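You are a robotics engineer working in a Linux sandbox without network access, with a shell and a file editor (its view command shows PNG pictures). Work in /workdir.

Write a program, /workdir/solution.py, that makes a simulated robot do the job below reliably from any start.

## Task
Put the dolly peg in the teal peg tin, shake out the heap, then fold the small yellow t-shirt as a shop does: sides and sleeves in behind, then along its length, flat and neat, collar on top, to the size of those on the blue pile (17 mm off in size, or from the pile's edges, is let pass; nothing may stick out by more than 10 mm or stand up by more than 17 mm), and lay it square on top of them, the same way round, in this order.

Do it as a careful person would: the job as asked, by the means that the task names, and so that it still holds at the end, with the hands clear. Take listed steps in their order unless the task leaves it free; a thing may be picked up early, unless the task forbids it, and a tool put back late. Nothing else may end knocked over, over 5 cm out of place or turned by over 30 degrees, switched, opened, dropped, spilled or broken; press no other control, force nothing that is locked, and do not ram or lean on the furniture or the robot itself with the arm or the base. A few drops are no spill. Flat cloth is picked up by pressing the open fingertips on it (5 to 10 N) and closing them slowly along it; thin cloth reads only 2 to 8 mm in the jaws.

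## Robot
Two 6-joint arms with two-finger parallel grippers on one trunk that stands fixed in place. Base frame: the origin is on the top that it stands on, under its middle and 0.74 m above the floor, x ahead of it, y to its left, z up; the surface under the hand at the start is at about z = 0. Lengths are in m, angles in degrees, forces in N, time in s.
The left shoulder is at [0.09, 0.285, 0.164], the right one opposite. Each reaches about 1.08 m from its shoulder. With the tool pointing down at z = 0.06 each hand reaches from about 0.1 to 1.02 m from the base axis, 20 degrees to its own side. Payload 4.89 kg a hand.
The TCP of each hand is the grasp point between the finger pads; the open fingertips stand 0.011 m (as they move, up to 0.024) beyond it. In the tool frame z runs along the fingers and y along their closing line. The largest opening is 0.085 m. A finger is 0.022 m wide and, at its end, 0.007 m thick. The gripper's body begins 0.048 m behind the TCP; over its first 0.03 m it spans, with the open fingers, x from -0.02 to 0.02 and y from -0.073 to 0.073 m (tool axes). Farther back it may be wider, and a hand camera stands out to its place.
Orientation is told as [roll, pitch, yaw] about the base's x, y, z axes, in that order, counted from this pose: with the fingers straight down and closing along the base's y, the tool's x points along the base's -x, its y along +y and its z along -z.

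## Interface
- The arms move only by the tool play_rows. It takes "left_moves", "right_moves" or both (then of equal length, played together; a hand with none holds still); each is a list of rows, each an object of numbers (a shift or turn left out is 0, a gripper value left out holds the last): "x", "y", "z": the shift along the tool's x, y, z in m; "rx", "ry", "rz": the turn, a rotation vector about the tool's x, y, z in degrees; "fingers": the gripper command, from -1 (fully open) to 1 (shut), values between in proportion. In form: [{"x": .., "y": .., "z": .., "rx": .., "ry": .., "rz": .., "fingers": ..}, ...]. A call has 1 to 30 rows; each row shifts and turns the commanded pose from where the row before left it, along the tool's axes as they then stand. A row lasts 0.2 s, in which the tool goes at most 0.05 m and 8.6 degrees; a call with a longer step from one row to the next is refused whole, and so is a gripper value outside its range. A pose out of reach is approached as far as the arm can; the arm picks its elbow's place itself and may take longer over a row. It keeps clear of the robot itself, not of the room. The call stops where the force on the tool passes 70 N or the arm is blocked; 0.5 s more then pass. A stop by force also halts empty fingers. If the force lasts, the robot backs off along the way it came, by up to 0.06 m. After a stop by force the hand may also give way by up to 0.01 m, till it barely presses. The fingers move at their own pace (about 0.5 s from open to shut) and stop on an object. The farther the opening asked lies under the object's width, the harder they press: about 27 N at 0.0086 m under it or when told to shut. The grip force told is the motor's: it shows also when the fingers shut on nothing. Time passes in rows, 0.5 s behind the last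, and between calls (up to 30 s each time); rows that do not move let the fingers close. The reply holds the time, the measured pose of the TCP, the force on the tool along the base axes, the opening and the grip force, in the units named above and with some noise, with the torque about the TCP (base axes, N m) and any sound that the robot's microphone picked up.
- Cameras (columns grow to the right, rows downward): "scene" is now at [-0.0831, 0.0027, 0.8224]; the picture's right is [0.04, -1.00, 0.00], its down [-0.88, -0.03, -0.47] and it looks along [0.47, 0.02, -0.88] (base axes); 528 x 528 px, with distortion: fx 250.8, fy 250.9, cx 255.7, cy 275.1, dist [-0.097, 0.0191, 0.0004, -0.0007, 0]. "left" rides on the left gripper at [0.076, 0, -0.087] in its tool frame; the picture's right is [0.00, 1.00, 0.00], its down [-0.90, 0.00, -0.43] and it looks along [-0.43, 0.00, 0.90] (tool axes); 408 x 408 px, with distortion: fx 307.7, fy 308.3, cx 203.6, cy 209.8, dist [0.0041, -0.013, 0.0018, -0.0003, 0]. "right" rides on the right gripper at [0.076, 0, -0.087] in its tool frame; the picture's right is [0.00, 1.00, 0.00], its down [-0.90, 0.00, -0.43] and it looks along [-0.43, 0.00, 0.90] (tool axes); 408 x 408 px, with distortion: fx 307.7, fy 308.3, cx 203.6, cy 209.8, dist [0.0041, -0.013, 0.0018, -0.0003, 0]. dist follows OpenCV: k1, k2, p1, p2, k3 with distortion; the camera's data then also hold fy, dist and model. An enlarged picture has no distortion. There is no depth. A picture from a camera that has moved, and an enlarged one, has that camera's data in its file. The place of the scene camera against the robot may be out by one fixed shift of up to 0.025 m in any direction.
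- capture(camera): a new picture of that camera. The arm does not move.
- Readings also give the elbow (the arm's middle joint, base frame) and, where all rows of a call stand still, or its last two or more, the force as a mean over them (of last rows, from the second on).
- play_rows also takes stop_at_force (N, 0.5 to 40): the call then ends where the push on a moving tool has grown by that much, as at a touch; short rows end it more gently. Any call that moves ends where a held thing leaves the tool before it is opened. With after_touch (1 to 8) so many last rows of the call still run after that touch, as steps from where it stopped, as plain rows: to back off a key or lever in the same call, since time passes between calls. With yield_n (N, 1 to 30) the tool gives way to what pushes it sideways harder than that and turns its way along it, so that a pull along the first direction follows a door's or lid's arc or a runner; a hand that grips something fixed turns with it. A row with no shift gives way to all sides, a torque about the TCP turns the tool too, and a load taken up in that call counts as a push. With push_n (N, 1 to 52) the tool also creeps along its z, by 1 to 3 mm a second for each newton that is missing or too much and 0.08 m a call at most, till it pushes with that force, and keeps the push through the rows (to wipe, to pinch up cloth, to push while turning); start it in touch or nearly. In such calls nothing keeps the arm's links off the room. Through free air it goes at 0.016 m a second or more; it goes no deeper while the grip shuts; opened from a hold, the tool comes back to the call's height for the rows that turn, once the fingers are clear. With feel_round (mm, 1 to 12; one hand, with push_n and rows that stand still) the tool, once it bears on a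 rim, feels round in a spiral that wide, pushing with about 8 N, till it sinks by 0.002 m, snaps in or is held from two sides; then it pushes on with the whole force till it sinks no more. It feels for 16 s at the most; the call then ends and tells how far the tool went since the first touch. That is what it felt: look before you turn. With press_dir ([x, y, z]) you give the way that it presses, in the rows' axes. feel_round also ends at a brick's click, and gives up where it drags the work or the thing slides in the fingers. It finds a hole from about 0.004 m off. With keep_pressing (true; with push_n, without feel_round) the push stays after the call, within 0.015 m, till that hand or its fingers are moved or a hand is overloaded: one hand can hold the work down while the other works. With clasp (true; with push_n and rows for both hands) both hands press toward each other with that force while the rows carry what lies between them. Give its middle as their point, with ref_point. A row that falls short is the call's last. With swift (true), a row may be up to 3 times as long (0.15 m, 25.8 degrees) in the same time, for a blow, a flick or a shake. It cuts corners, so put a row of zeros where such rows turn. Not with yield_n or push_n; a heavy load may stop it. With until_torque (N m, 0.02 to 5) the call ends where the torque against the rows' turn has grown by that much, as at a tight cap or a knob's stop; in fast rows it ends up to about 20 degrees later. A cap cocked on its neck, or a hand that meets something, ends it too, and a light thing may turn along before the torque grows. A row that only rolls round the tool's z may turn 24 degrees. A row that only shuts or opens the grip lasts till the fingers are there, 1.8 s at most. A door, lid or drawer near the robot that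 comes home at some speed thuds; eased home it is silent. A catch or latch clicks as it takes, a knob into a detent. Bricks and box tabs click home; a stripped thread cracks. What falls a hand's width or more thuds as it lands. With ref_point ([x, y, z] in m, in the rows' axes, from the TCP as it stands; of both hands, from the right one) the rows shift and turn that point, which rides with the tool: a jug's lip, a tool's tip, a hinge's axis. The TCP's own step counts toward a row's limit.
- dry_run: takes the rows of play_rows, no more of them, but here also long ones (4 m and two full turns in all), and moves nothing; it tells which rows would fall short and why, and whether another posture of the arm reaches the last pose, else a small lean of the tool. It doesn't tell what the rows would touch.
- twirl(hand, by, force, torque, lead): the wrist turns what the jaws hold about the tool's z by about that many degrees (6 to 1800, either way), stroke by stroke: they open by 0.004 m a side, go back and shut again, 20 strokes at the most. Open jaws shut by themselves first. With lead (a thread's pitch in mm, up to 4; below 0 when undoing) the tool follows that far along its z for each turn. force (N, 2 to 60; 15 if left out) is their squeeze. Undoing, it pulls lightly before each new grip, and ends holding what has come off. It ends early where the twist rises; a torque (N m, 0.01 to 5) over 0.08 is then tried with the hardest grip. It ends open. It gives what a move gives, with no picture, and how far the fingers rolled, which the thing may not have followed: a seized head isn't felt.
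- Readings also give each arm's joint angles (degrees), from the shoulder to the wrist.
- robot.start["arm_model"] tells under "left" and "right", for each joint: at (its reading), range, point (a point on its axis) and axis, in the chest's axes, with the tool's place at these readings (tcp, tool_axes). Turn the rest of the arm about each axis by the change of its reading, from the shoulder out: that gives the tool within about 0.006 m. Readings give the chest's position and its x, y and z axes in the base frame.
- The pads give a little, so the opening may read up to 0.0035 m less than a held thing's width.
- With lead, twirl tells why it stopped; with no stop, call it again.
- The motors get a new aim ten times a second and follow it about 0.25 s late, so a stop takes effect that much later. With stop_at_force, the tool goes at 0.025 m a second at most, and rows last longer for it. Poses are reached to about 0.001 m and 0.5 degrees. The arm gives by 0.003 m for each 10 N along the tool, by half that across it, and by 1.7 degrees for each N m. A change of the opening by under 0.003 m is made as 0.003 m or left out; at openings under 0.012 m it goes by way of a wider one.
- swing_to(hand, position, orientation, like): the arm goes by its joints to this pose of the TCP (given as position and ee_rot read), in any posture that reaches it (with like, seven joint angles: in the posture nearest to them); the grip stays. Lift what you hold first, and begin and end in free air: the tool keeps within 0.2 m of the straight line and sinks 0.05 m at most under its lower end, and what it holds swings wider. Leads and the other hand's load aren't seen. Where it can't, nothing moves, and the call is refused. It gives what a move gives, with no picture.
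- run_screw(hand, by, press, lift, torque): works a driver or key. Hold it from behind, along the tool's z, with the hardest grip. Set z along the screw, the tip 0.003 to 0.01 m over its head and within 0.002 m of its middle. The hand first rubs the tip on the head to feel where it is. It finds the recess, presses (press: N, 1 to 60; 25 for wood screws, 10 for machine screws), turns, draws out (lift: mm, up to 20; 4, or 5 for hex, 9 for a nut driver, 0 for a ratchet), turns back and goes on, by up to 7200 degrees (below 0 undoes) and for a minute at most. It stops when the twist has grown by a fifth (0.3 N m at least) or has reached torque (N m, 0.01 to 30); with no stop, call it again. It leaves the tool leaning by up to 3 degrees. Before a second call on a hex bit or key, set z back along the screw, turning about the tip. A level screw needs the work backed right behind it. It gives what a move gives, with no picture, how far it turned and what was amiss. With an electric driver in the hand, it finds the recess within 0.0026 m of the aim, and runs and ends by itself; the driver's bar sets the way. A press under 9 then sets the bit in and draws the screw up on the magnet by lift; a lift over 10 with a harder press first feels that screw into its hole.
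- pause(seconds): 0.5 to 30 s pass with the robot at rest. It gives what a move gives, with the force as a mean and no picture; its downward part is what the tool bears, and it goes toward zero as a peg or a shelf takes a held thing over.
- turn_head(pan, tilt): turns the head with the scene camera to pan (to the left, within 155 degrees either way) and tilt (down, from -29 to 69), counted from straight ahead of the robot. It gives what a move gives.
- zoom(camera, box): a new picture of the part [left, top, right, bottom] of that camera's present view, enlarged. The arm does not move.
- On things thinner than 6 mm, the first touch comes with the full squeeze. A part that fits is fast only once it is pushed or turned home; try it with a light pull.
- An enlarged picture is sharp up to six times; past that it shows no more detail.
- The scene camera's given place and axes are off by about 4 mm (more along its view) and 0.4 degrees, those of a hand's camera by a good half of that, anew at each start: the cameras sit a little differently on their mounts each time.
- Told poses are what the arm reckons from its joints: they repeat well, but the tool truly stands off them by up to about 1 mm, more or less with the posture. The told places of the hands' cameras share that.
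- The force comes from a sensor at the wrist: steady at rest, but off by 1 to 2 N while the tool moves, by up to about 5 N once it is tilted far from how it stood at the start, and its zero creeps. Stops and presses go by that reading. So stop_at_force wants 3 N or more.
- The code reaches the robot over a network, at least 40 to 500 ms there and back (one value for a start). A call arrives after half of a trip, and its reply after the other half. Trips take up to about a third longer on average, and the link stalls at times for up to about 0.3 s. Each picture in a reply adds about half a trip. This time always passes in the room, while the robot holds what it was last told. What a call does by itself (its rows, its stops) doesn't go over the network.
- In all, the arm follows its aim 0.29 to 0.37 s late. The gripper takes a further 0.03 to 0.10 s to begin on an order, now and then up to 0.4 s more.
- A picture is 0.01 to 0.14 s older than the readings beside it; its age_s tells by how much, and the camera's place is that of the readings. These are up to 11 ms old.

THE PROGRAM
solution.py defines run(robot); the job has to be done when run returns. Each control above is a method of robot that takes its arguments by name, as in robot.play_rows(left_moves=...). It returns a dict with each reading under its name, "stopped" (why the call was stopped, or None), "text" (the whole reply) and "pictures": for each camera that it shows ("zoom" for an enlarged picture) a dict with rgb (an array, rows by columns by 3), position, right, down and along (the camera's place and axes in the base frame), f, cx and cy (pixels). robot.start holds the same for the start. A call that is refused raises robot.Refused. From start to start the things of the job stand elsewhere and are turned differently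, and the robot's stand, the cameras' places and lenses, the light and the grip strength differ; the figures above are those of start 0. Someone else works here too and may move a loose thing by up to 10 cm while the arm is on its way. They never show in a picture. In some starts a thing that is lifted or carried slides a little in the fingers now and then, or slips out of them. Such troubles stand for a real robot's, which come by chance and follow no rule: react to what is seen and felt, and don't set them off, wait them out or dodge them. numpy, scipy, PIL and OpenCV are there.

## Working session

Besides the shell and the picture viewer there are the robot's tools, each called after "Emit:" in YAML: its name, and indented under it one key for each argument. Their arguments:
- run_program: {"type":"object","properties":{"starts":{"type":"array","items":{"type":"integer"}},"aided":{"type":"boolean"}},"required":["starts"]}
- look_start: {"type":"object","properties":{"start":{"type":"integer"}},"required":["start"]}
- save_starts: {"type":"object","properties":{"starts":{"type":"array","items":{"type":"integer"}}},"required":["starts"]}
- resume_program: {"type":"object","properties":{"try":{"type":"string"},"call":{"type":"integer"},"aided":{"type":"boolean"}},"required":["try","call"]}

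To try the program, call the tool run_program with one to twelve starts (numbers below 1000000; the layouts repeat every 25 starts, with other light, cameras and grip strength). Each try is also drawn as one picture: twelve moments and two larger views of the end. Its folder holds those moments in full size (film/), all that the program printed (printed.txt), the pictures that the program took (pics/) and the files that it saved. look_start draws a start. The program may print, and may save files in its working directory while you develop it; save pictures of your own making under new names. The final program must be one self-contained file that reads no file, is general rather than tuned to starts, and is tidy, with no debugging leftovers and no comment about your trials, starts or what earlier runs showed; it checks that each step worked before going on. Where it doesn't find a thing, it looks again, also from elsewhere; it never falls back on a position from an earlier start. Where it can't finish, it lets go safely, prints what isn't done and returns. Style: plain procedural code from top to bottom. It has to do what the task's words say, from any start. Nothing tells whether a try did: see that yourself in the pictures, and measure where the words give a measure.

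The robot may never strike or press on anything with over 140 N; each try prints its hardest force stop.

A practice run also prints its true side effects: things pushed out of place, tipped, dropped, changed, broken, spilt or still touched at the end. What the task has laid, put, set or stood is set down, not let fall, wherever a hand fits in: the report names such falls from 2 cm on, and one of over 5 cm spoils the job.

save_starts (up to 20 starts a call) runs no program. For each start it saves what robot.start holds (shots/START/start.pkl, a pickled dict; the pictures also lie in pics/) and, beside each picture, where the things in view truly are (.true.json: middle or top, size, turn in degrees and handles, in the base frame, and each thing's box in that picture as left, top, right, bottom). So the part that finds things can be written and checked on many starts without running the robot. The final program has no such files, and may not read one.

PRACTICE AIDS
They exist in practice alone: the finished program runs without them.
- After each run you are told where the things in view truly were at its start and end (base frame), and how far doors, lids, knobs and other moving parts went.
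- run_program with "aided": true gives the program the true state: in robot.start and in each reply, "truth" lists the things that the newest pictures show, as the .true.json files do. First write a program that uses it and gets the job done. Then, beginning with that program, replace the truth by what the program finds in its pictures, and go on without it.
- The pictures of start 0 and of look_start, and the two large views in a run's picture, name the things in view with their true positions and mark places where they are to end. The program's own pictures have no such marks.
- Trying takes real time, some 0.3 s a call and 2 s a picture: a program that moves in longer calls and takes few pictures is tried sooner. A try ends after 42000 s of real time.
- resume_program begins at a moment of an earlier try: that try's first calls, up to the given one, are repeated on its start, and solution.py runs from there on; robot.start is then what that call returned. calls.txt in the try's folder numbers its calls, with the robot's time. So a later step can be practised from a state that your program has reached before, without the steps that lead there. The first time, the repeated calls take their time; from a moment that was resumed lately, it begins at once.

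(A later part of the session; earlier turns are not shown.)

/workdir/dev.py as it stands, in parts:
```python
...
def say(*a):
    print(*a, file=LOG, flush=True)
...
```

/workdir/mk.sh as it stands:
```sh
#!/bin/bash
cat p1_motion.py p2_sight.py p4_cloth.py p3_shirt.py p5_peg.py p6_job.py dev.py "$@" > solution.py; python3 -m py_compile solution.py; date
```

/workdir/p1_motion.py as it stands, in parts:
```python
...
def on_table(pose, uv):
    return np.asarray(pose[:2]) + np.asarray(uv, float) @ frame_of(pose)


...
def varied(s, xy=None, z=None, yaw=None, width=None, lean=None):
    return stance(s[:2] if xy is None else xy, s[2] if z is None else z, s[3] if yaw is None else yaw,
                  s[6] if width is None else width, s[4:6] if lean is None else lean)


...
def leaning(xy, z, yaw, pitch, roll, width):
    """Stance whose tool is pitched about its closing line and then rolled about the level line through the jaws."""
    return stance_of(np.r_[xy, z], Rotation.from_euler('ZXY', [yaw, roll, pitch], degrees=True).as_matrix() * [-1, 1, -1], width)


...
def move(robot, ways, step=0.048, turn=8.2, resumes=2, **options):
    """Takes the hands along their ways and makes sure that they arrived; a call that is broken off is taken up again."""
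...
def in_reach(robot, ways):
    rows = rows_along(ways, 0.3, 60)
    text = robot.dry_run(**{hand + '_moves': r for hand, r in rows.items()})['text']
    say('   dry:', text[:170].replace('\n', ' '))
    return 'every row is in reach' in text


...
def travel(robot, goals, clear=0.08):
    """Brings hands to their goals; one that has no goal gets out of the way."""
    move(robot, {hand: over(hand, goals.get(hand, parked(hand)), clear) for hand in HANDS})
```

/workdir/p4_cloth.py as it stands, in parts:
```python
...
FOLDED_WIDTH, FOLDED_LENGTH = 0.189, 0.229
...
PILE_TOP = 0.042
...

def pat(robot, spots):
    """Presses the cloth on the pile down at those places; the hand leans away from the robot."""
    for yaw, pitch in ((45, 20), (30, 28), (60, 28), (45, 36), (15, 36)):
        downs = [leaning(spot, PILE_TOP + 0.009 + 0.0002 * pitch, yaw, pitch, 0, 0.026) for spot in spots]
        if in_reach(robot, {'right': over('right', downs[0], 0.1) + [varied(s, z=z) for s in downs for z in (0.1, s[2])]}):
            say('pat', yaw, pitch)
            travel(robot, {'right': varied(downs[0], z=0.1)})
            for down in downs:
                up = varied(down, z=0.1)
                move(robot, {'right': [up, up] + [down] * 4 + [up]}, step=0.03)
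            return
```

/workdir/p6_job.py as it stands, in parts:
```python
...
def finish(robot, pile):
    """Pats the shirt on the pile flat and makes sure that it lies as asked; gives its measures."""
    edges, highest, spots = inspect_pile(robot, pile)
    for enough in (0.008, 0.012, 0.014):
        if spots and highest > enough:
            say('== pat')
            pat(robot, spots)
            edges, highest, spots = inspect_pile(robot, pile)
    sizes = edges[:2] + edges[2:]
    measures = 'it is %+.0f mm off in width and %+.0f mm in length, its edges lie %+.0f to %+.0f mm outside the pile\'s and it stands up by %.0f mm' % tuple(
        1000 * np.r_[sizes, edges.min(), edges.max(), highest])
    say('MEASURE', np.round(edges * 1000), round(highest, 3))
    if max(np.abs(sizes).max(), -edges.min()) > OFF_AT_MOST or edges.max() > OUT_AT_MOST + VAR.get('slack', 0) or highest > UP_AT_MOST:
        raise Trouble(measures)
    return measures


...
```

```bash
cd /workdir; for s in 4 10 15 5 12; do echo "#### $s"; grep -E "== pile|splay|TROUBLE|SPOTS|^pat|NO PAT|fall short" runs/035_start$s/log.txt | cut -c1-170; done; for s in 13 14 16; do echo "#### $s"; grep -E "splay|TROUBLE|^pat|NO PAT" runs/035_start$s/log.txt | cut -c1-170; done; grep -h "== pile" runs/035_start*/log.txt | cut -c1-260
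```

```text
#### 4
== pile [ 0.3292 -0.2449 -5.4762] [{'name': 'folded blue t-shirt', 'centre': [0.219, -0.237, 0.031], 'size': [0.189, 0.229, 0.021], 'yaw': -95.0, 'tilt': 0, 'foot_top_z':
splay 3 heel 34 most 0.180 gap 0.073
splay 3 heel 34 most 0.180 gap 0.073
splay 3 heel 34 most 0.180 gap 0.072
SPOTS [(-0.075, 0.21), (0, 0.21), (0.075, 0.21)]
   dry: right hand would fall short: row 9, 10 (row 9: the arm would meet the robot's body; short by 0.014 m and 0.0 degrees; no clear posture reaches the last pose from 
   dry: right hand would fall short: row 9, 10 (row 9: the arm would meet the robot's body; short by 0.008 m and 0.0 degrees; no clear posture reaches the last pose from 
pat 60 28
SPOTS [(-0.075, 0.04), (0, 0.03), (0.075, 0.04)]
pat 45 20
SPOTS [(0.08, 0.215)]
   dry: right hand would fall short: row 2, 3, 4, 5 (row 2: the arm would meet the robot's body; short by 0.095 m and 16.0 degrees; no clear posture reaches the last pose
   dry: right hand would fall short: row 2, 3, 4, 5 (row 2: the arm would meet the robot's body; short by 0.085 m and 10.0 degrees; no clear posture reaches the last pose
   dry: right hand would fall short: row 3, 4, 5, 6 (row 3: the arm would meet the robot's body; short by 0.062 m and 14.0 degrees; another posture of the arm reaches the
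   dry: right hand would fall short: row 2, 3, 4, 5 (row 2: the arm would meet the robot's body; short by 0.052 m and 9.0 degrees; another posture of the arm reaches the 
   dry: right hand would fall short: row 2, 3, 4, 5 (row 2: the arm would meet the robot's body; short by 0.083 m and 8.0 degrees; no clear posture reaches the last pose 
NO PAT
SPOTS [(-0.08, 0.215)]
pat 45 20
#### 10
== pile [ 0.3321 -0.2315  1.491 ] [{'name': 'folded blue t-shirt', 'centre': [0.219, -0.235, 0.031], 'size': [0.189, 0.229, 0.021], 'yaw': -88.0, 'tilt': 0, 'foot_top_z':
splay 3 heel 34 most 0.180 gap 0.077
splay 3 heel 34 most 0.180 gap 0.077
splay 3 heel 34 most 0.180 gap 0.076
SPOTS [(-0.075, 0.21), (0, 0.21), (0.075, 0.21)]
   dry: right hand would fall short: row 9, 10 (row 9: the arm would meet the robot's body; short by 0.023 m and 0.0 degrees; no clear posture reaches the last pose from 
   dry: right hand would fall short: row 9, 10 (row 9: the arm would meet the robot's body; short by 0.012 m and 0.0 degrees; no clear posture reaches the last pose from 
   dry: right hand would fall short: row 9, 10 (row 9: the arm would meet the robot's body; short by 0.008 m and 0.0 degrees; another posture of the arm reaches the last 
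pat 45 36
SPOTS [(-0.075, 0.04), (0, 0.03), (0.075, 0.04)]
pat 45 20
SPOTS [(0.08, 0.215)]
   dry: right hand would fall short: row 2, 3, 4, 5 (row 2: the arm would meet the robot's body; short by 0.091 m and 16.0 degrees; no clear posture reaches the last pose
   dry: right hand would fall short: row 2, 3, 4, 5 (row 2: the arm would meet the robot's body; short by 0.082 m and 10.0 degrees; no clear posture reaches the last pose
   dry: right hand would fall short: row 3, 4, 5, 6 (row 3: the arm would meet the robot's body; short by 0.059 m and 14.0 degrees; no clear posture reaches the last pose
   dry: right hand would fall short: row 2, 3, 4, 5 (row 2: the arm would meet the robot's body; short by 0.049 m and 9.0 degrees; another posture of the arm reaches the 
   dry: right hand would fall short: row 2, 3, 4, 5 (row 2: the arm would meet the robot's body; short by 0.079 m and 7.0 degrees; no clear posture reaches the last pose 
NO PAT
SPOTS [(-0.08, 0.215)]
pat 45 20
#### 15
== pile [ 0.3347 -0.2285  0.5099] [{'name': 'folded blue t-shirt', 'centre': [0.222, -0.232, 0.031], 'size': [0.189, 0.229, 0.021], 'yaw': -89.0, 'tilt': 0, 'foot_top_z':
splay 3 heel 26 most 0.180 gap 0.073
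splay 3 heel 26 most 0.180 gap 0.073
splay 3 heel 26 most 0.180 gap 0.073
SPOTS [(-0.075, 0.21), (0, 0.21), (0.075, 0.21)]
   dry: right hand would fall short: row 9, 10 (row 9: the arm would meet the robot's body; short by 0.015 m and 0.0 degrees; no clear posture reaches the last pose from 
   dry: right hand would fall short: row 9, 10 (row 9: the arm would meet the robot's body; short by 0.005 m and 0.0 degrees; no clear posture reaches the last pose from 
pat 60 28
SPOTS [(-0.075, 0.04), (0, 0.03), (0.075, 0.04)]
pat 45 20
SPOTS [(0.08, 0.215)]
   dry: right hand would fall short: row 2, 3, 4, 5 (row 2: the arm would meet the robot's body; short by 0.082 m and 15.0 degrees; no clear posture reaches the last pose
   dry: right hand would fall short: row 2, 3, 4, 5 (row 2: the arm would meet the robot's body; short by 0.071 m and 8.0 degrees; no clear posture reaches the last pose 
   dry: right hand would fall short: row 3, 4, 5, 6 (row 3: the arm would meet the robot's body; short by 0.032 m and 7.0 degrees; another posture of the arm reaches the 
pat 45 36
SPOTS [(-0.08, 0.215)]
pat 45 20
#### 5
== pile [ 0.3409 -0.227   1.342 ] [{'name': 'folded blue t-shirt', 'centre': [0.225, -0.229, 0.031], 'size': [0.189, 0.229, 0.021], 'yaw': -88.0, 'tilt': 0, 'foot_top_z':
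splay 3 heel 26 most 0.180 gap 0.079
splay 3 heel 26 most 0.180 gap 0.079
splay 3 heel 26 most 0.180 gap 0.078
SPOTS [(-0.075, 0.21), (0, 0.21), (0.075, 0.21)]
   dry: right hand would fall short: row 9, 10 (row 9: the arm would meet the robot's body; short by 0.014 m and 0.0 degrees; no clear posture reaches the last pose from 
   dry: right hand would fall short: row 10 (row 10: the arm would meet the robot's body; short by 0.011 m and 0.0 degrees; no clear posture reaches the last pose from he
pat 60 28
SPOTS [(-0.075, 0.04), (0, 0.03), (0.075, 0.04)]
pat 45 20
SPOTS [(0.08, 0.215)]
   dry: right hand would fall short: row 2, 3, 4, 5 (row 2: the arm would meet the robot's body; short by 0.074 m and 13.0 degrees; no clear posture reaches the last pose
   dry: right hand would fall short: row 2, 3, 4, 5 (row 2: the arm would meet the robot's body; short by 0.06 m and 7.0 degrees; no clear posture reaches the last pose f
   dry: right hand would fall short: row 3, 4, 5, 6 (row 3: the arm would meet the robot's body; short by 0.019 m and 4.0 degrees; another posture of the arm reaches the 
pat 45 36
SPOTS [(-0.08, 0.215)]
pat 45 20
#### 12
== pile [ 0.3371 -0.1911  0.4043] [{'name': 'folded blue t-shirt', 'centre': [0.222, -0.195, 0.031], 'size': [0.189, 0.229, 0.021], 'yaw': -89.0, 'tilt': 0, 'foot_top_z':
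splay 3 heel 10 most 0.180 gap 0.074
splay 3 heel 10 most 0.180 gap 0.074
splay 3 heel 10 most 0.180 gap 0.074
SPOTS [(-0.075, 0.21), (0, 0.21), (0.075, 0.21)]
pat 45 20
SPOTS [(-0.075, 0.04), (0, 0.03), (0.075, 0.04)]
pat 45 20
SPOTS [(0.08, 0.215)]
   dry: right hand would fall short: row 3, 5 (row 3: the arm would meet the robot's body; short by 0.004 m and 0.0 degrees; no clear posture reaches the last pose from h
pat 30 28
SPOTS [(-0.08, 0.215)]
pat 45 20
#### 13
splay 3 heel 10 most 0.180 gap 0.086
splay 3 heel 10 most 0.180 gap 0.087
splay 3 heel 10 most 0.180 gap 0.086
pat 45 20
pat 45 20
pat 45 20
pat 45 20
#### 14
splay 3 heel 10 most 0.180 gap 0.093
splay 3 heel 10 most 0.180 gap 0.093
splay 3 heel 10 most 0.180 gap 0.092
pat 45 20
pat 45 20
pat 45 20
pat 45 20
#### 16
splay 3 heel 10 most 0.180 gap 0.074
splay 3 heel 10 most 0.180 gap 0.074
splay 3 heel 10 most 0.180 gap 0.074
pat 45 20
pat 45 20
pat 30 28
pat 45 20
== pile [ 0.3321 -0.2315  1.491 ] [{'name': 'folded blue t-shirt', 'centre': [0.219, -0.235, 0.031], 'size': [0.189, 0.229, 0.021], 'yaw': -88.0, 'tilt': 0, 'foot_top_z': [0.021, 0.042]}, {'name': 'folded blue t-shirt', 'centre': [0.229, -0.231, 0.01], 'size':
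== pile [ 0.3371 -0.1911  0.4043] [{'name': 'folded blue t-shirt', 'centre': [0.222, -0.195, 0.031], 'size': [0.189, 0.229, 0.021], 'yaw': -89.0, 'tilt': 0, 'foot_top_z': [0.021, 0.042]}, {'name': 'folded blue t-shirt', 'centre': [0.232, -0.191, 0.01], 'size':
== pile [ 0.3369 -0.1762 -0.6459] [{'name': 'folded blue t-shirt', 'centre': [0.222, -0.178, 0.031], 'size': [0.189, 0.229, 0.021], 'yaw': -90.0, 'tilt': 0, 'foot_top_z': [0.021, 0.042]}, {'name': 'folded blue t-shirt', 'centre': [0.232, -0.175, 0.01], 'size':
== pile [ 0.3349 -0.1623  7.3373] [{'name': 'folded blue t-shirt', 'centre': [0.221, -0.18, 0.031], 'size': [0.189, 0.229, 0.021], 'yaw': -82.0, 'tilt': 0, 'foot_top_z': [0.021, 0.042]}, {'name': 'folded blue t-shirt', 'centre': [0.232, -0.17, 0.01], 'size': [
== pile [ 0.3347 -0.2285  0.5099] [{'name': 'folded blue t-shirt', 'centre': [0.222, -0.232, 0.031], 'size': [0.189, 0.229, 0.021], 'yaw': -89.0, 'tilt': 0, 'foot_top_z': [0.021, 0.042]}, {'name': 'folded blue t-shirt', 'centre': [0.232, -0.228, 0.01], 'size':
== pile [ 0.3349 -0.1891  0.3026] [{'name': 'folded blue t-shirt', 'centre': [0.22, -0.189, 0.031], 'size': [0.189, 0.229, 0.021], 'yaw': -89.0, 'tilt': 0, 'foot_top_z': [0.021, 0.042]}, {'name': 'folded blue t-shirt', 'centre': [0.23, -0.185, 0.01], 'size': [
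== pile [ 0.3292 -0.2449 -5.4762] [{'name': 'folded blue t-shirt', 'centre': [0.219, -0.237, 0.031], 'size': [0.189, 0.229, 0.021], 'yaw': -95.0, 'tilt': 0, 'foot_top_z': [0.021, 0.042]}, {'name': 'folded blue t-shirt', 'centre': [0.229, -0.239, 0.01], 'size':
== pile [ 0.3409 -0.227   1.342 ] [{'name': 'folded blue t-shirt', 'centre': [0.225, -0.229, 0.031], 'size': [0.189, 0.229, 0.021], 'yaw': -88.0, 'tilt': 0, 'foot_top_z': [0.021, 0.042]}, {'name': 'folded blue t-shirt', 'centre': [0.235, -0.225, 0.01], 'size':
```

```bash
cd /workdir; ls runs | tr '\n' ' ' | fold -w 200 | tail -12; grep -h "== pile" runs/0{2,1}*/log.txt | cut -c1-150 | sort | uniq | head -50
```

```text
002_start1 004_start0 005_start0 006_start0 006_start1 006_start2 006_start3 007_start0 007_start1 007_start10 007_start11 007_start2 007_start3 007_start4 007_start5 007_start6 007_start7 007_start8 
007_start9 008_start0 008_start1 008_start10 008_start11 008_start2 008_start3 008_start4 008_start5 008_start6 008_start7 008_start8 008_start9 009_start0 009_start22 009_start24 009_start4 010_start
0 010_start1 010_start10 010_start11 010_start2 010_start3 010_start4 010_start5 010_start6 010_start7 010_start8 010_start9 011_start2 012_start3 013_start0 013_start1 013_start10 013_start2 013_star
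t3 013_start5 014_start0 014_start1 014_start10 014_start11 014_start2 014_start3 014_start4 014_start5 014_start6 014_start7 014_start8 014_start9 015_start0 016_start0 017_start0 018_start0 018_star
t1 018_start10 018_start11 018_start2 018_start3 018_start4 018_start5 018_start6 018_start7 018_start8 018_start9 019_start0 019_start1 019_start2 020_start0 020_start1 020_start2 020_start3 020_star
t4 020_start5 021_start0 021_start1 021_start10 021_start11 021_start2 021_start3 021_start4 021_start5 021_start6 021_start7 021_start8 021_start9 022_start0 022_start10 022_start13 022_start15 022_s
tart17 022_start19 022_start2 022_start21 022_start23 022_start4 022_start5 022_start8 023_start0 023_start10 023_start13 023_start15 023_start17 023_start19 023_start2 023_start21 023_start23 023_sta
rt4 023_start5 023_start8 024_start0 024_start11 024_start19 024_start2 024_start4 024_start9 025_start12 025_start13 025_start14 025_start15 025_start16 025_start17 025_start18 025_start19 025_start2
0 025_start21 025_start22 025_start23 026_start0 026_start1 026_start10 026_start11 026_start2 026_start3 026_start4 026_start5 026_start6 026_start7 026_start8 026_start9 027_start12 027_start13 027_
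start14 027_start15 027_start16 027_start17 027_start18 027_start19 027_start20 027_start21 027_start22 027_start23 028_start11 028_start14 028_start16 028_start17 028_start18 028_start20 028_start21 
028_start22 028_start24 028_start3 028_start7 028_start9 029_start1 029_start10 029_start11 029_start12 029_start2 029_start3 029_start4 029_start5 029_start6 029_start7 029_start8 029_start9 030_star
t11 031_start11 032_start11 033_start11 034_start11 035_start10 035_start12 035_start13 035_start14 035_start15 035_start16 035_start4 035_start5 == pile
== pile [  0.2932  -0.2638 -10.1602] [{'name': 'folded blue t-shirt', 'centre': [0.176, -0.251, 0.031], 'size': [0.189, 0.229, 0.021], 'yaw': -101.0, 
== pile [  0.65931073  -0.10358346 -27.9519361 ]
== pile [  0.66147069  -0.08220783 -23.7308553 ]
== pile [  0.67718321  -0.07634201 -20.36417038]
== pile [  0.67899655  -0.08426692 -21.3790046 ]
== pile [ 0.32306429 -0.20497933 -5.        ]
== pile [ 0.3236 -0.2637 -6.9531] [{'name': 'folded blue t-shirt', 'centre': [0.211, -0.253, 0.031], 'size': [0.189, 0.229, 0.021], 'yaw': -98.0, 'til
== pile [ 0.32534308 -0.18200753  3.        ]
== pile [ 0.3271 -0.191   2.7745] [{'name': 'folded blue t-shirt', 'centre': [0.211, -0.198, 0.031], 'size': [0.189, 0.229, 0.021], 'yaw': -86.0, 'til
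== pile [ 0.3293 -0.2447 -5.6333] [{'name': 'folded blue t-shirt', 'centre': [0.219, -0.237, 0.031], 'size': [0.189, 0.229, 0.021], 'yaw': -95.0, 'til
== pile [ 0.3299 -0.2122 -1.8932] [{'name': 'folded blue t-shirt', 'centre': [0.214, -0.208, 0.031], 'size': [0.189, 0.229, 0.021], 'yaw': -92.0, 'til
== pile [ 0.3301 -0.2031 -3.1926] [{'name': 'folded blue t-shirt', 'centre': [0.216, -0.197, 0.031], 'size': [0.189, 0.229, 0.021], 'yaw': -93.0, 'til
== pile [ 0.331  -0.2028 -1.3178] [{'name': 'folded blue t-shirt', 'centre': [0.216, -0.201, 0.031], 'size': [0.189, 0.229, 0.021], 'yaw': -90.0, 'til
== pile [ 0.332  -0.2312  1.6479] [{'name': 'folded blue t-shirt', 'centre': [0.219, -0.235, 0.031], 'size': [0.189, 0.229, 0.021], 'yaw': -88.0, 'til
== pile [ 0.333  -0.2024  0.9642] [{'name': 'folded blue t-shirt', 'centre': [0.221, -0.206, 0.031], 'size': [0.189, 0.229, 0.021], 'yaw': -89.0, 'til
== pile [ 0.33306429 -0.24697933 -5.        ]
== pile [ 0.3344 -0.1891  9.7433] [{'name': 'folded blue t-shirt', 'centre': [0.223, -0.207, 0.031], 'size': [0.189, 0.229, 0.021], 'yaw': -80.0, 'til
== pile [ 0.3347 -0.2286  0.5609] [{'name': 'folded blue t-shirt', 'centre': [0.222, -0.232, 0.031], 'size': [0.189, 0.229, 0.021], 'yaw': -89.0, 'til
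== pile [ 0.3348 -0.1894  0.3278] [{'name': 'folded blue t-shirt', 'centre': [0.22, -0.189, 0.031], 'size': [0.189, 0.229, 0.021], 'yaw': -89.0, 'tilt
== pile [ 0.3352 -0.2049  3.5428] [{'name': 'folded blue t-shirt', 'centre': [0.222, -0.212, 0.031], 'size': [0.189, 0.229, 0.021], 'yaw': -86.0, 'til
== pile [ 0.3352 -0.223  -2.0962] [{'name': 'folded blue t-shirt', 'centre': [0.221, -0.219, 0.031], 'size': [0.189, 0.229, 0.021], 'yaw': -92.0, 'til
== pile [ 0.3353 -0.2176 -1.7756] [{'name': 'folded blue t-shirt', 'centre': [0.222, -0.214, 0.031], 'size': [0.189, 0.229, 0.021], 'yaw': -92.0, 'til
== pile [ 0.3359 -0.1741  3.5068] [{'name': 'folded blue t-shirt', 'centre': [0.222, -0.18, 0.031], 'size': [0.189, 0.229, 0.021], 'yaw': -86.0, 'tilt
== pile [ 0.337  -0.1766 -0.842 ] [{'name': 'folded blue t-shirt', 'centre': [0.222, -0.178, 0.031], 'size': [0.189, 0.229, 0.021], 'yaw': -90.0, 'til
== pile [ 0.3372 -0.1911  0.4662] [{'name': 'folded blue t-shirt', 'centre': [0.222, -0.195, 0.031], 'size': [0.189, 0.229, 0.021], 'yaw': -89.0, 'til
== pile [ 0.33764653 -0.20904596  7.        ]
== pile [ 0.339  -0.2369  3.1586] [{'name': 'folded blue t-shirt', 'centre': [0.224, -0.247, 0.031], 'size': [0.189, 0.229, 0.021], 'yaw': -86.0, 'til
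== pile [ 0.339  -0.2448 -0.9043] [{'name': 'folded blue t-shirt', 'centre': [0.223, -0.245, 0.031], 'size': [0.189, 0.229, 0.021], 'yaw': -91.0, 'til
== pile [ 0.33943025 -0.22500401  2.        ]
== pile [ 0.3404 -0.1951  0.4981] [{'name': 'folded blue t-shirt', 'centre': [0.225, -0.197, 0.031], 'size': [0.189, 0.229, 0.021], 'yaw': -89.0, 'til
== pile [ 0.3407 -0.2266  7.773 ] [{'name': 'folded blue t-shirt', 'centre': [0.226, -0.244, 0.031], 'size': [0.189, 0.229, 0.021], 'yaw': -82.0, 'til
== pile [ 0.3407 -0.2272  1.0108] [{'name': 'folded blue t-shirt', 'centre': [0.225, -0.229, 0.031], 'size': [0.189, 0.229, 0.021], 'yaw': -88.0, 'til
== pile [ 0.3408 -0.2269  0.89  ] [{'name': 'folded blue t-shirt', 'centre': [0.225, -0.229, 0.031], 'size': [0.189, 0.229, 0.021], 'yaw': -88.0, 'til
== pile [ 0.3437 -0.2584 -1.4515] [{'name': 'folded blue t-shirt', 'centre': [0.227, -0.257, 0.031], 'size': [0.189, 0.229, 0.021], 'yaw': -92.0, 'til
== pile [ 0.67350903  0.18858293 26.23032708]
```

View /workdir/runs/025_start12/film.png

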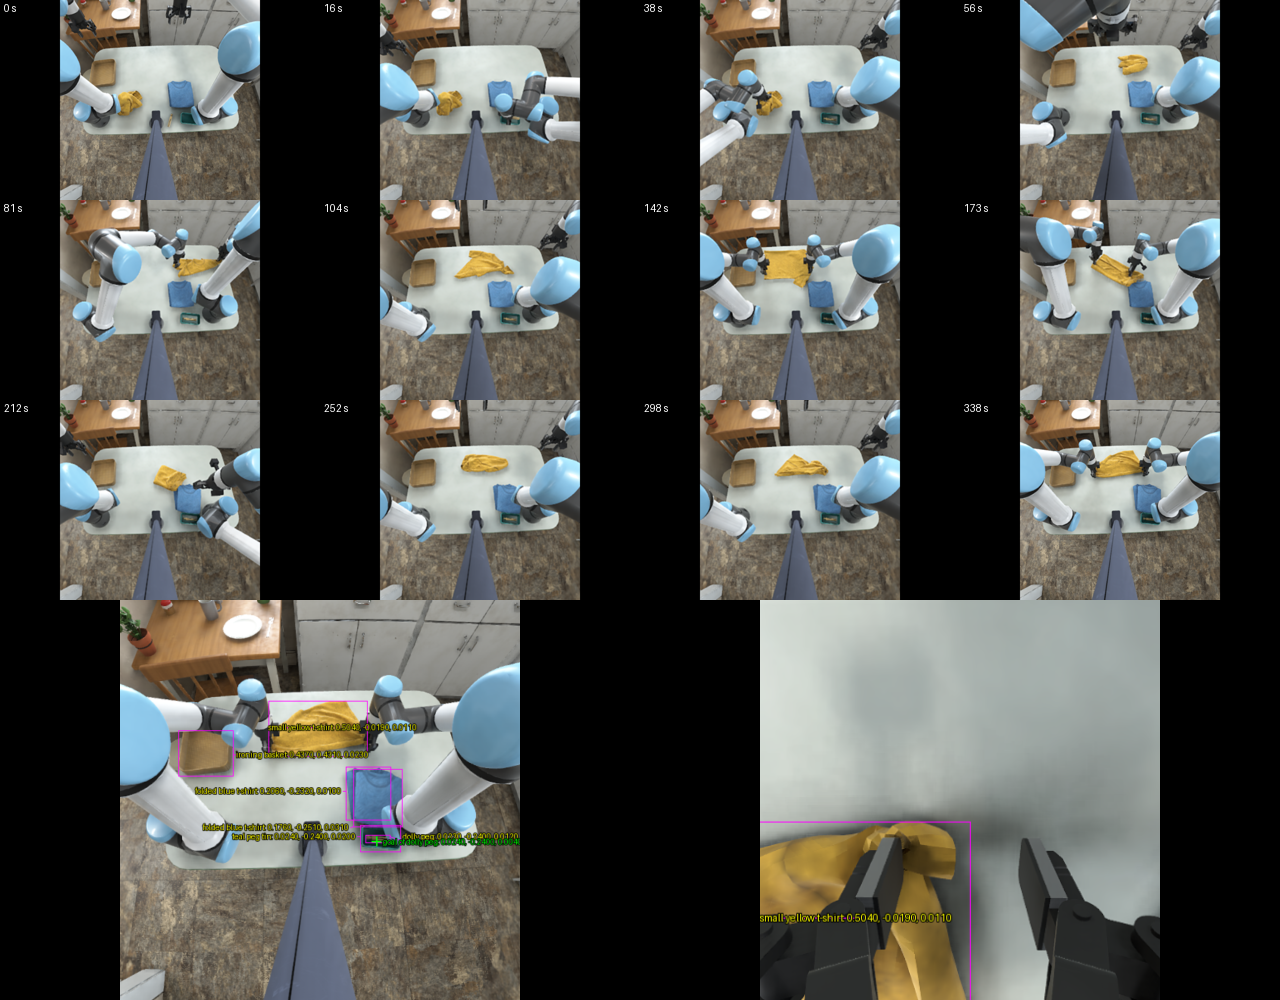

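```bash
cd /workdir && python3 - <<'EOF'
s=open('p4_cloth.py').read()
i=s.index('def pat(')
s=s[:i]+'''def pat(robot, middle, spots):
    """Presses the cloth on the pile down at those places, or as near as the hand gets; it leans away from the robot."""
    travel(robot, {'right': leaning(middle, 0.1, 45, 24, 0, 0.026)})
    for spot in spots:
        for part, (yaw, pitch) in itertools.product((1, 0.85), ((45, 20), (30, 28), (60, 28), (45, 36))):
            down = leaning(middle + part * (spot - middle), PILE_TOP + 0.009 + 0.0002 * pitch, yaw, pitch, 0, 0.026)
            up = varied(down, z=0.1)
            if in_reach(robot, {'right': [up, down, up]}):
                say('pat', part, yaw, pitch)
                move(robot, {'right': [up, up] + [down] * 4 + [up]}, step=0.03)
                break
'''
open('p4_cloth.py','w').write(s)
s=open('p6_job.py').read()
s=s.replace("pat(robot, spots)","pat(robot, on_table(pile, (0, FOLDED_LENGTH / 2)), spots)")
open('p6_job.py','w').write(s)
EOF
./mk.sh && python3 tmp/t.py 0 2>&1 | grep -v ARMS | tail -8
```

```text
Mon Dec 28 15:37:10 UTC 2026
Folding the shirt: it is -25 mm off in width and -31 mm in length, its edges lie -17 to -13 mm outside the pile's and it stands up by -30 mm.
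Folding the shirt: it is -25 mm off in width and -31 mm in length, its edges lie -17 to -13 mm outside the pile's and it stands up by -30 mm.
Not done: the shirt does not lie folded on the pile as asked (there is no time for another try).
0 366.5 8
```

Emit:
run_program:
  starts: [12,13,14,15,16,17,18,19,20,21,22,23]
  aided: true

```text
start 12: the program ran to its end; ended at 314 s after 142 calls; force stops 0; side effects: none; picture: runs/036_start12/film.png
truly, at the start (base frame, m): dolly peg middle [0.022, -0.1, 0.008], turned -19.0 degrees; tin top [0.024, -0.24, 0.004], turned -99.0 degrees; small yellow t-shirt middle [0.165, 0.209, 0.033], its own corners (two of the hem, then the upper outer ends) [[0.097, 0.209, 0.001], [0.156, 0.211, 0.001], [0.199, 0.11, 0.001], [0.11, 0.287, 0.001]], the middle of its top edge [0.254, 0.203, 0.008], 19% lying open; ironing basket middle [0.437, 0.431, 0.023], turned 3.0 degrees
truly, at the end (base frame, m): dolly peg middle [0.023, -0.241, 0.012], turned 81.0 degrees; tin top [0.024, -0.24, 0.004], turned -99.0 degrees; small yellow t-shirt middle [0.208, -0.194, 0.054], its own corners (two of the hem, then the upper outer ends) [[0.294, -0.166, 0.051], [0.302, -0.23, 0.051], [0.226, -0.156, 0.053], [0.231, -0.236, 0.06]], the middle of its top edge [0.32, -0.201, 0.045], 27% lying open; ironing basket middle [0.437, 0.431, 0.023], turned 3.0 degrees; folded blue t-shirt middle [0.222, -0.195, 0.031], turned -89.0 degrees; folded blue t-shirt middle [0.232, -0.191, 0.01], turned -92.0 degrees
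Done. The peg is in its tin and the shirt on the pile: it is +1 mm off in width and -5 mm in length, its edges lie -3 to +1 mm outside the pile's and it stands up by 7 mm.

start 13: the program ran to its end; ended at 337 s after 154 calls; force stops 0; side effects: none; picture: runs/036_start13/film.png
truly, at the start (base frame, m): dolly peg middle [0.016, -0.105, 0.008], turned -27.0 degrees; tin top [0.005, -0.233, 0.004], turned -85.0 degrees; small yellow t-shirt middle [0.155, 0.191, 0.033], its own corners (two of the hem, then the upper outer ends) [[0.223, 0.191, 0.001], [0.164, 0.189, 0.001], [0.121, 0.29, 0.001], [0.21, 0.113, 0.001]], the middle of its top edge [0.066, 0.197, 0.008], 19% lying open; ironing basket middle [0.459, 0.384, 0.023], turned -34.0 degrees
truly, at the end (base frame, m): dolly peg middle [0.005, -0.24, 0.012], turned 94.0 degrees; tin top [0.005, -0.233, 0.004], turned -85.0 degrees; small yellow t-shirt middle [0.215, -0.173, 0.053], its own corners (two of the hem, then the upper outer ends) [[0.307, -0.14, 0.052], [0.302, -0.207, 0.051], [0.252, -0.13, 0.056], [0.236, -0.212, 0.052]], the middle of its top edge [0.326, -0.179, 0.048], 28% lying open; ironing basket middle [0.459, 0.384, 0.023], turned -34.0 degrees; folded blue t-shirt middle [0.222, -0.178, 0.031], turned -90.0 degrees; folded blue t-shirt middle [0.232, -0.175, 0.01], turned -93.0 degrees
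Done. The peg is in its tin and the shirt on the pile: it is +4 mm off in width and -3 mm in length, its edges lie -4 to +3 mm outside the pile's and it stands up by 10 mm.

start 14: the program ran to its end; ended at 361 s after 137 calls; force stops 0; side effects: none; picture: runs/036_start14/film.png
truly, at the start (base frame, m): dolly peg middle [0.025, -0.089, 0.008], turned -4.0 degrees; tin top [0.012, -0.235, 0.004], turned -85.0 degrees; small yellow t-shirt middle [0.165, 0.209, 0.033], its own corners (two of the hem, then the upper outer ends) [[0.097, 0.209, 0.001], [0.156, 0.211, 0.001], [0.199, 0.11, 0.001], [0.11, 0.287, 0.001]], the middle of its top edge [0.254, 0.203, 0.008], 19% lying open; ironing basket middle [0.51, 0.394, 0.023], turned 0.0 degrees
truly, at the end (base frame, m): dolly peg middle [0.012, -0.235, 0.012], turned 94.0 degrees; tin top [0.012, -0.235, 0.004], turned -85.0 degrees; small yellow t-shirt middle [0.515, 0.019, 0.008], its own corners (two of the hem, then the upper outer ends) [[0.388, 0.207, 0.002], [0.322, 0.147, 0.014], [0.638, 0.066, 0.015], [0.694, 0.066, 0.004]], the middle of its top edge [0.618, -0.158, 0.007], 55% lying open; ironing basket middle [0.51, 0.394, 0.023], turned 0.0 degrees; folded blue t-shirt middle [0.221, -0.18, 0.031], turned -82.0 degrees; folded blue t-shirt middle [0.232, -0.17, 0.01], turned -85.0 degrees
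Opening the shirt: the hands cannot reach all the way with the shirt.
Opening the shirt: the hands cannot reach all the way with the shirt.
Opening the shirt: the hands cannot reach all the way with the shirt.
Folding the shirt: the shirt does not come to lie open.
Not done: the shirt does not lie folded on the pile as asked (there is no time for another try).

start 15: the program ran to its end; ended at 362 s after 163 calls; force stops 0; side effects: ws tee is still touched; picture: runs/036_start15/film.png
truly, at the start (base frame, m): dolly peg middle [0.024, -0.11, 0.008], turned -22.0 degrees; tin top [0.021, -0.227, 0.004], turned -99.0 degrees; small yellow t-shirt middle [0.155, 0.191, 0.033], its own corners (two of the hem, then the upper outer ends) [[0.223, 0.191, 0.001], [0.164, 0.189, 0.001], [0.121, 0.29, 0.001], [0.21, 0.113, 0.001]], the middle of its top edge [0.066, 0.197, 0.008], 19% lying open; ironing basket middle [0.525, 0.413, 0.023], turned 0.0 degrees; folded blue t-shirt middle [0.222, -0.232, 0.031], turned -89.0 degrees; folded blue t-shirt middle [0.232, -0.228, 0.01], turned -92.0 degrees
truly, at the end (base frame, m): dolly peg middle [0.018, -0.231, 0.012], turned 81.0 degrees; tin top [0.021, -0.227, 0.004], turned -99.0 degrees; small yellow t-shirt middle [0.2, -0.225, 0.057], its own corners (two of the hem, then the upper outer ends) [[0.299, -0.199, 0.066], [0.274, -0.243, 0.055], [0.216, -0.183, 0.052], [0.234, -0.272, 0.06]], the middle of its top edge [0.274, -0.232, 0.076], 25% lying open; ironing basket middle [0.525, 0.413, 0.023], turned 0.0 degrees; folded blue t-shirt middle [0.222, -0.232, 0.031], turned -89.0 degrees; folded blue t-shirt middle [0.232, -0.228, 0.01], turned -92.0 degrees
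Folding the shirt: the shirt does not lie square on the pile.
Not done: the shirt does not lie folded on the pile as asked (there is no time for another try).

start 16: the program ran to its end; ended at 335 s after 142 calls; force stops 0; side effects: none; picture: runs/036_start16/film.png
truly, at the start (base frame, m): dolly peg middle [0.008, -0.106, 0.008], turned -11.0 degrees; tin top [0.011, -0.215, 0.004], turned -85.0 degrees; small yellow t-shirt middle [0.165, 0.209, 0.033], its own corners (two of the hem, then the upper outer ends) [[0.097, 0.209, 0.001], [0.156, 0.211, 0.001], [0.199, 0.11, 0.001], [0.11, 0.287, 0.001]], the middle of its top edge [0.254, 0.203, 0.008], 19% lying open; ironing basket middle [0.435, 0.413, 0.023], turned -2.0 degrees
truly, at the end (base frame, m): dolly peg middle [0.009, -0.216, 0.012], turned 94.0 degrees; tin top [0.011, -0.215, 0.004], turned -85.0 degrees; small yellow t-shirt middle [0.208, -0.193, 0.054], its own corners (two of the hem, then the upper outer ends) [[0.3, -0.154, 0.051], [0.302, -0.203, 0.049], [0.241, -0.142, 0.051], [0.219, -0.236, 0.058]], the middle of its top edge [0.315, -0.192, 0.052], 26% lying open; ironing basket middle [0.435, 0.413, 0.023], turned -2.0 degrees; folded blue t-shirt middle [0.22, -0.189, 0.031], turned -89.0 degrees; folded blue t-shirt middle [0.23, -0.185, 0.01], turned -92.0 degrees
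Done. The peg is in its tin and the shirt on the pile: it is +7 mm off in width and -12 mm in length, its edges lie -11 to +11 mm outside the pile's and it stands up by 7 mm.

start 17: the program ran to its end; ended at 344 s after 131 calls; force stops 0; side effects: none; picture: runs/036_start17/film.png
truly, at the start (base frame, m): dolly peg middle [0.023, -0.085, 0.008], turned -23.0 degrees; tin top [0.015, -0.209, 0.004], turned -90.0 degrees; small yellow t-shirt middle [0.155, 0.191, 0.033], its own corners (two of the hem, then the upper outer ends) [[0.223, 0.191, 0.001], [0.164, 0.189, 0.001], [0.121, 0.29, 0.001], [0.21, 0.113, 0.001]], the middle of its top edge [0.066, 0.197, 0.008], 19% lying open; ironing basket middle [0.48, 0.371, 0.023], turned -14.0 degrees
truly, at the end (base frame, m): dolly peg middle [0.013, -0.208, 0.012], turned 89.0 degrees; tin top [0.015, -0.209, 0.004], turned -90.0 degrees; small yellow t-shirt middle [0.195, -0.198, 0.054], its own corners (two of the hem, then the upper outer ends) [[0.281, -0.149, 0.049], [0.279, -0.233, 0.049], [0.218, -0.148, 0.059], [0.218, -0.223, 0.051]], the middle of its top edge [0.31, -0.185, 0.044], 27% lying open; ironing basket middle [0.48, 0.371, 0.023], turned -14.0 degrees; folded blue t-shirt middle [0.211, -0.198, 0.031], turned -86.0 degrees; folded blue t-shirt middle [0.223, -0.192, 0.01], turned -89.0 degrees
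Done. The peg is in its tin and the shirt on the pile: it is -4 mm off in width and -3 mm in length, its edges lie -6 to +3 mm outside the pile's and it stands up by 8 mm.

start 18: the program ran to its end; ended at 431 s after 163 calls; force stops 1, the hardest at 70 N; side effects: none; picture: runs/036_start18/film.png
truly, at the start (base frame, m): dolly peg middle [0.008, -0.1, 0.008], turned -5.0 degrees; tin top [0.015, -0.228, 0.004], turned -87.0 degrees; small yellow t-shirt middle [0.155, 0.191, 0.033], its own corners (two of the hem, then the upper outer ends) [[0.223, 0.191, 0.001], [0.164, 0.189, 0.001], [0.121, 0.29, 0.001], [0.21, 0.113, 0.001]], the middle of its top edge [0.066, 0.197, 0.008], 19% lying open; ironing basket middle [0.486, 0.405, 0.023], turned 8.0 degrees
truly, at the end (base frame, m): dolly peg middle [0.016, -0.231, 0.012], turned 92.0 degrees; tin top [0.015, -0.228, 0.004], turned -87.0 degrees; small yellow t-shirt middle [0.393, 0.085, 0.012], its own corners (two of the hem, then the upper outer ends) [[0.366, 0.169, 0.018], [0.32, 0.123, 0.019], [0.417, 0.134, 0.014], [0.321, 0.089, 0.005]], the middle of its top edge [0.316, 0.182, 0.002], 28% lying open; ironing basket middle [0.486, 0.405, 0.023], turned 8.0 degrees; folded blue t-shirt middle [0.224, -0.247, 0.031], turned -86.0 degrees; folded blue t-shirt middle [0.236, -0.24, 0.01], turned -88.0 degrees
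Putting the peg away: the peg is not in the fingers.
Folding the shirt: stopped in row 3 (left hand): the force on the tool passed its limit at 70 N (the readings are from after the stop); the commanded pose is now the measured one.
Not done: the shirt does not lie folded on the pile as asked (there is no time for another try).

start 19: the program ran to its end; ended at 291 s after 133 calls; force stops 0; side effects: none; picture: runs/036_start19/film.png
truly, at the start (base frame, m): dolly peg middle [0.025, -0.089, 0.008], turned -4.0 degrees; tin top [0.023, -0.229, 0.004], turned -85.0 degrees; small yellow t-shirt middle [0.165, 0.209, 0.033], its own corners (two of the hem, then the upper outer ends) [[0.097, 0.209, 0.001], [0.156, 0.211, 0.001], [0.199, 0.11, 0.001], [0.11, 0.287, 0.001]], the middle of its top edge [0.254, 0.203, 0.008], 19% lying open; ironing basket middle [0.456, 0.385, 0.023], turned -1.0 degrees
truly, at the end (base frame, m): dolly peg middle [0.024, -0.231, 0.012], turned 95.0 degrees; tin top [0.023, -0.229, 0.004], turned -85.0 degrees; small yellow t-shirt middle [0.214, -0.245, 0.054], its own corners (two of the hem, then the upper outer ends) [[0.308, -0.213, 0.046], [0.3, -0.296, 0.051], [0.24, -0.215, 0.05], [0.261, -0.3, 0.061]], the middle of its top edge [0.322, -0.242, 0.048], 27% lying open; ironing basket middle [0.456, 0.385, 0.023], turned -1.0 degrees; folded blue t-shirt middle [0.223, -0.245, 0.031], turned -91.0 degrees; folded blue t-shirt middle [0.233, -0.242, 0.01], turned -93.0 degrees
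Done. The peg is in its tin and the shirt on the pile: it is +2 mm off in width and -0 mm in length, its edges lie -2 to +3 mm outside the pile's and it stands up by 7 mm.

start 20: the program ran to its end; ended at 372 s after 152 calls; force stops 0; side effects: none; picture: runs/036_start20/film.png
truly, at the start (base frame, m): dolly peg middle [0.038, -0.11, 0.008], turned -4.0 degrees; tin top [0.014, -0.246, 0.004], turned -92.0 degrees; small yellow t-shirt middle [0.165, 0.209, 0.033], its own corners (two of the hem, then the upper outer ends) [[0.097, 0.209, 0.001], [0.156, 0.211, 0.001], [0.199, 0.11, 0.001], [0.11, 0.287, 0.001]], the middle of its top edge [0.254, 0.203, 0.008], 19% lying open; ironing basket middle [0.482, 0.402, 0.023], turned 12.0 degrees; folded blue t-shirt middle [0.225, -0.197, 0.031], turned -89.0 degrees; folded blue t-shirt middle [0.235, -0.193, 0.01], turned -91.0 degrees
truly, at the end (base frame, m): dolly peg middle [0.015, -0.25, 0.012], turned 87.0 degrees; tin top [0.014, -0.247, 0.004], turned -92.0 degrees; small yellow t-shirt middle [0.481, 0.028, 0.004], its own corners (two of the hem, then the upper outer ends) [[0.424, -0.234, 0.008], [0.694, -0.106, 0.002], [0.503, 0.159, 0.008], [0.232, 0.04, 0.007]], the middle of its top edge [0.415, 0.217, 0.002], 89% lying open; ironing basket middle [0.482, 0.402, 0.023], turned 12.0 degrees; folded blue t-shirt middle [0.225, -0.197, 0.031], turned -89.0 degrees; folded blue t-shirt middle [0.235, -0.193, 0.01], turned -91.0 degrees
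Opening the shirt: the hands cannot reach all the way with the shirt.
Folding the shirt: the shirt does not come to lie open.
Not done: the shirt does not lie folded on the pile as asked (there is no time for another try).

start 21: the program ran to its end; ended at 489 s after 215 calls; force stops 0; side effects: none; picture: runs/036_start21/film.png
truly, at the start (base frame, m): dolly peg middle [0.014, -0.107, 0.008], turned 0.0 degrees; tin top [0.008, -0.238, 0.004], turned -99.0 degrees; small yellow t-shirt middle [0.165, 0.209, 0.033], its own corners (two of the hem, then the upper outer ends) [[0.097, 0.209, 0.001], [0.156, 0.211, 0.001], [0.199, 0.11, 0.001], [0.11, 0.287, 0.001]], the middle of its top edge [0.254, 0.203, 0.008], 19% lying open; ironing basket middle [0.505, 0.38, 0.023], turned 15.0 degrees; folded blue t-shirt middle [0.216, -0.201, 0.031], turned -90.0 degrees; folded blue t-shirt middle [0.226, -0.198, 0.01], turned -93.0 degrees
truly, at the end (base frame, m): dolly peg middle [0.008, -0.242, 0.012], turned 80.0 degrees; tin top [0.008, -0.238, 0.004], turned -99.0 degrees; small yellow t-shirt middle [0.205, -0.194, 0.053], its own corners (two of the hem, then the upper outer ends) [[0.3, -0.167, 0.052], [0.286, -0.215, 0.055], [0.24, -0.139, 0.059], [0.228, -0.239, 0.051]], the middle of its top edge [0.315, -0.197, 0.044], 27% lying open; ironing basket middle [0.505, 0.38, 0.023], turned 15.0 degrees; folded blue t-shirt middle [0.216, -0.201, 0.031], turned -90.0 degrees; folded blue t-shirt middle [0.226, -0.198, 0.01], turned -93.0 degrees
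Folding the shirt: the first side does not lie flat.
Done. The peg is in its tin and the shirt on the pile: it is -4 mm off in width and -7 mm in length, its edges lie -7 to +3 mm outside the pile's and it stands up by 6 mm.

start 22: the program ran to its end; ended at 351 s after 165 calls; force stops 0; side effects: none; picture: runs/036_start22/film.png
truly, at the start (base frame, m): dolly peg middle [0.005, -0.084, 0.008], turned -13.0 degrees; tin top [0.016, -0.212, 0.004], turned -78.0 degrees; small yellow t-shirt middle [0.165, 0.209, 0.033], its own corners (two of the hem, then the upper outer ends) [[0.097, 0.209, 0.001], [0.156, 0.211, 0.001], [0.199, 0.11, 0.001], [0.11, 0.287, 0.001]], the middle of its top edge [0.254, 0.203, 0.008], 19% lying open; ironing basket middle [0.521, 0.396, 0.023], turned 0.0 degrees
truly, at the end (base frame, m): dolly peg middle [0.012, -0.211, 0.012], turned 102.0 degrees; tin top [0.017, -0.212, 0.004], turned -78.0 degrees; small yellow t-shirt middle [0.219, -0.242, 0.056], its own corners (two of the hem, then the upper outer ends) [[0.301, -0.213, 0.06], [0.296, -0.276, 0.05], [0.229, -0.209, 0.053], [0.254, -0.295, 0.06]], the middle of its top edge [0.326, -0.23, 0.044], 27% lying open; ironing basket middle [0.521, 0.396, 0.023], turned 0.0 degrees; folded blue t-shirt middle [0.226, -0.244, 0.031], turned -82.0 degrees; folded blue t-shirt middle [0.237, -0.233, 0.01], turned -84.0 degrees
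Done. The peg is in its tin and the shirt on the pile: it is +5 mm off in width and -6 mm in length, its edges lie -3 to +3 mm outside the pile's and it stands up by 6 mm.

start 23: the program ran to its end; ended at 390 s after 163 calls; force stops 0; side effects: none; picture: runs/036_start23/film.png
truly, at the start (base frame, m): dolly peg middle [0.012, -0.092, 0.008], turned -21.0 degrees; tin top [0.024, -0.239, 0.004], turned -100.0 degrees; small yellow t-shirt middle [0.165, 0.209, 0.033], its own corners (two of the hem, then the upper outer ends) [[0.097, 0.209, 0.001], [0.156, 0.211, 0.001], [0.199, 0.11, 0.001], [0.11, 0.287, 0.001]], the middle of its top edge [0.254, 0.203, 0.008], 19% lying open; ironing basket middle [0.492, 0.384, 0.023], turned 6.0 degrees
truly, at the end (base frame, m): dolly peg middle [0.025, -0.244, 0.012], turned 80.0 degrees; tin top [0.024, -0.239, 0.004], turned -100.0 degrees; small yellow t-shirt middle [0.203, -0.201, 0.053], its own corners (two of the hem, then the upper outer ends) [[0.291, -0.18, 0.052], [0.296, -0.224, 0.049], [0.241, -0.148, 0.056], [0.235, -0.251, 0.051]], the middle of its top edge [0.314, -0.207, 0.044], 26% lying open; ironing basket middle [0.492, 0.384, 0.023], turned 6.0 degrees; folded blue t-shirt middle [0.214, -0.208, 0.031], turned -92.0 degrees; folded blue t-shirt middle [0.224, -0.207, 0.01], turned -94.0 degrees
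Done. The peg is in its tin and the shirt on the pile: it is -4 mm off in width and -5 mm in length, its edges lie -6 to +3 mm outside the pile's and it stands up by 9 mm.
```

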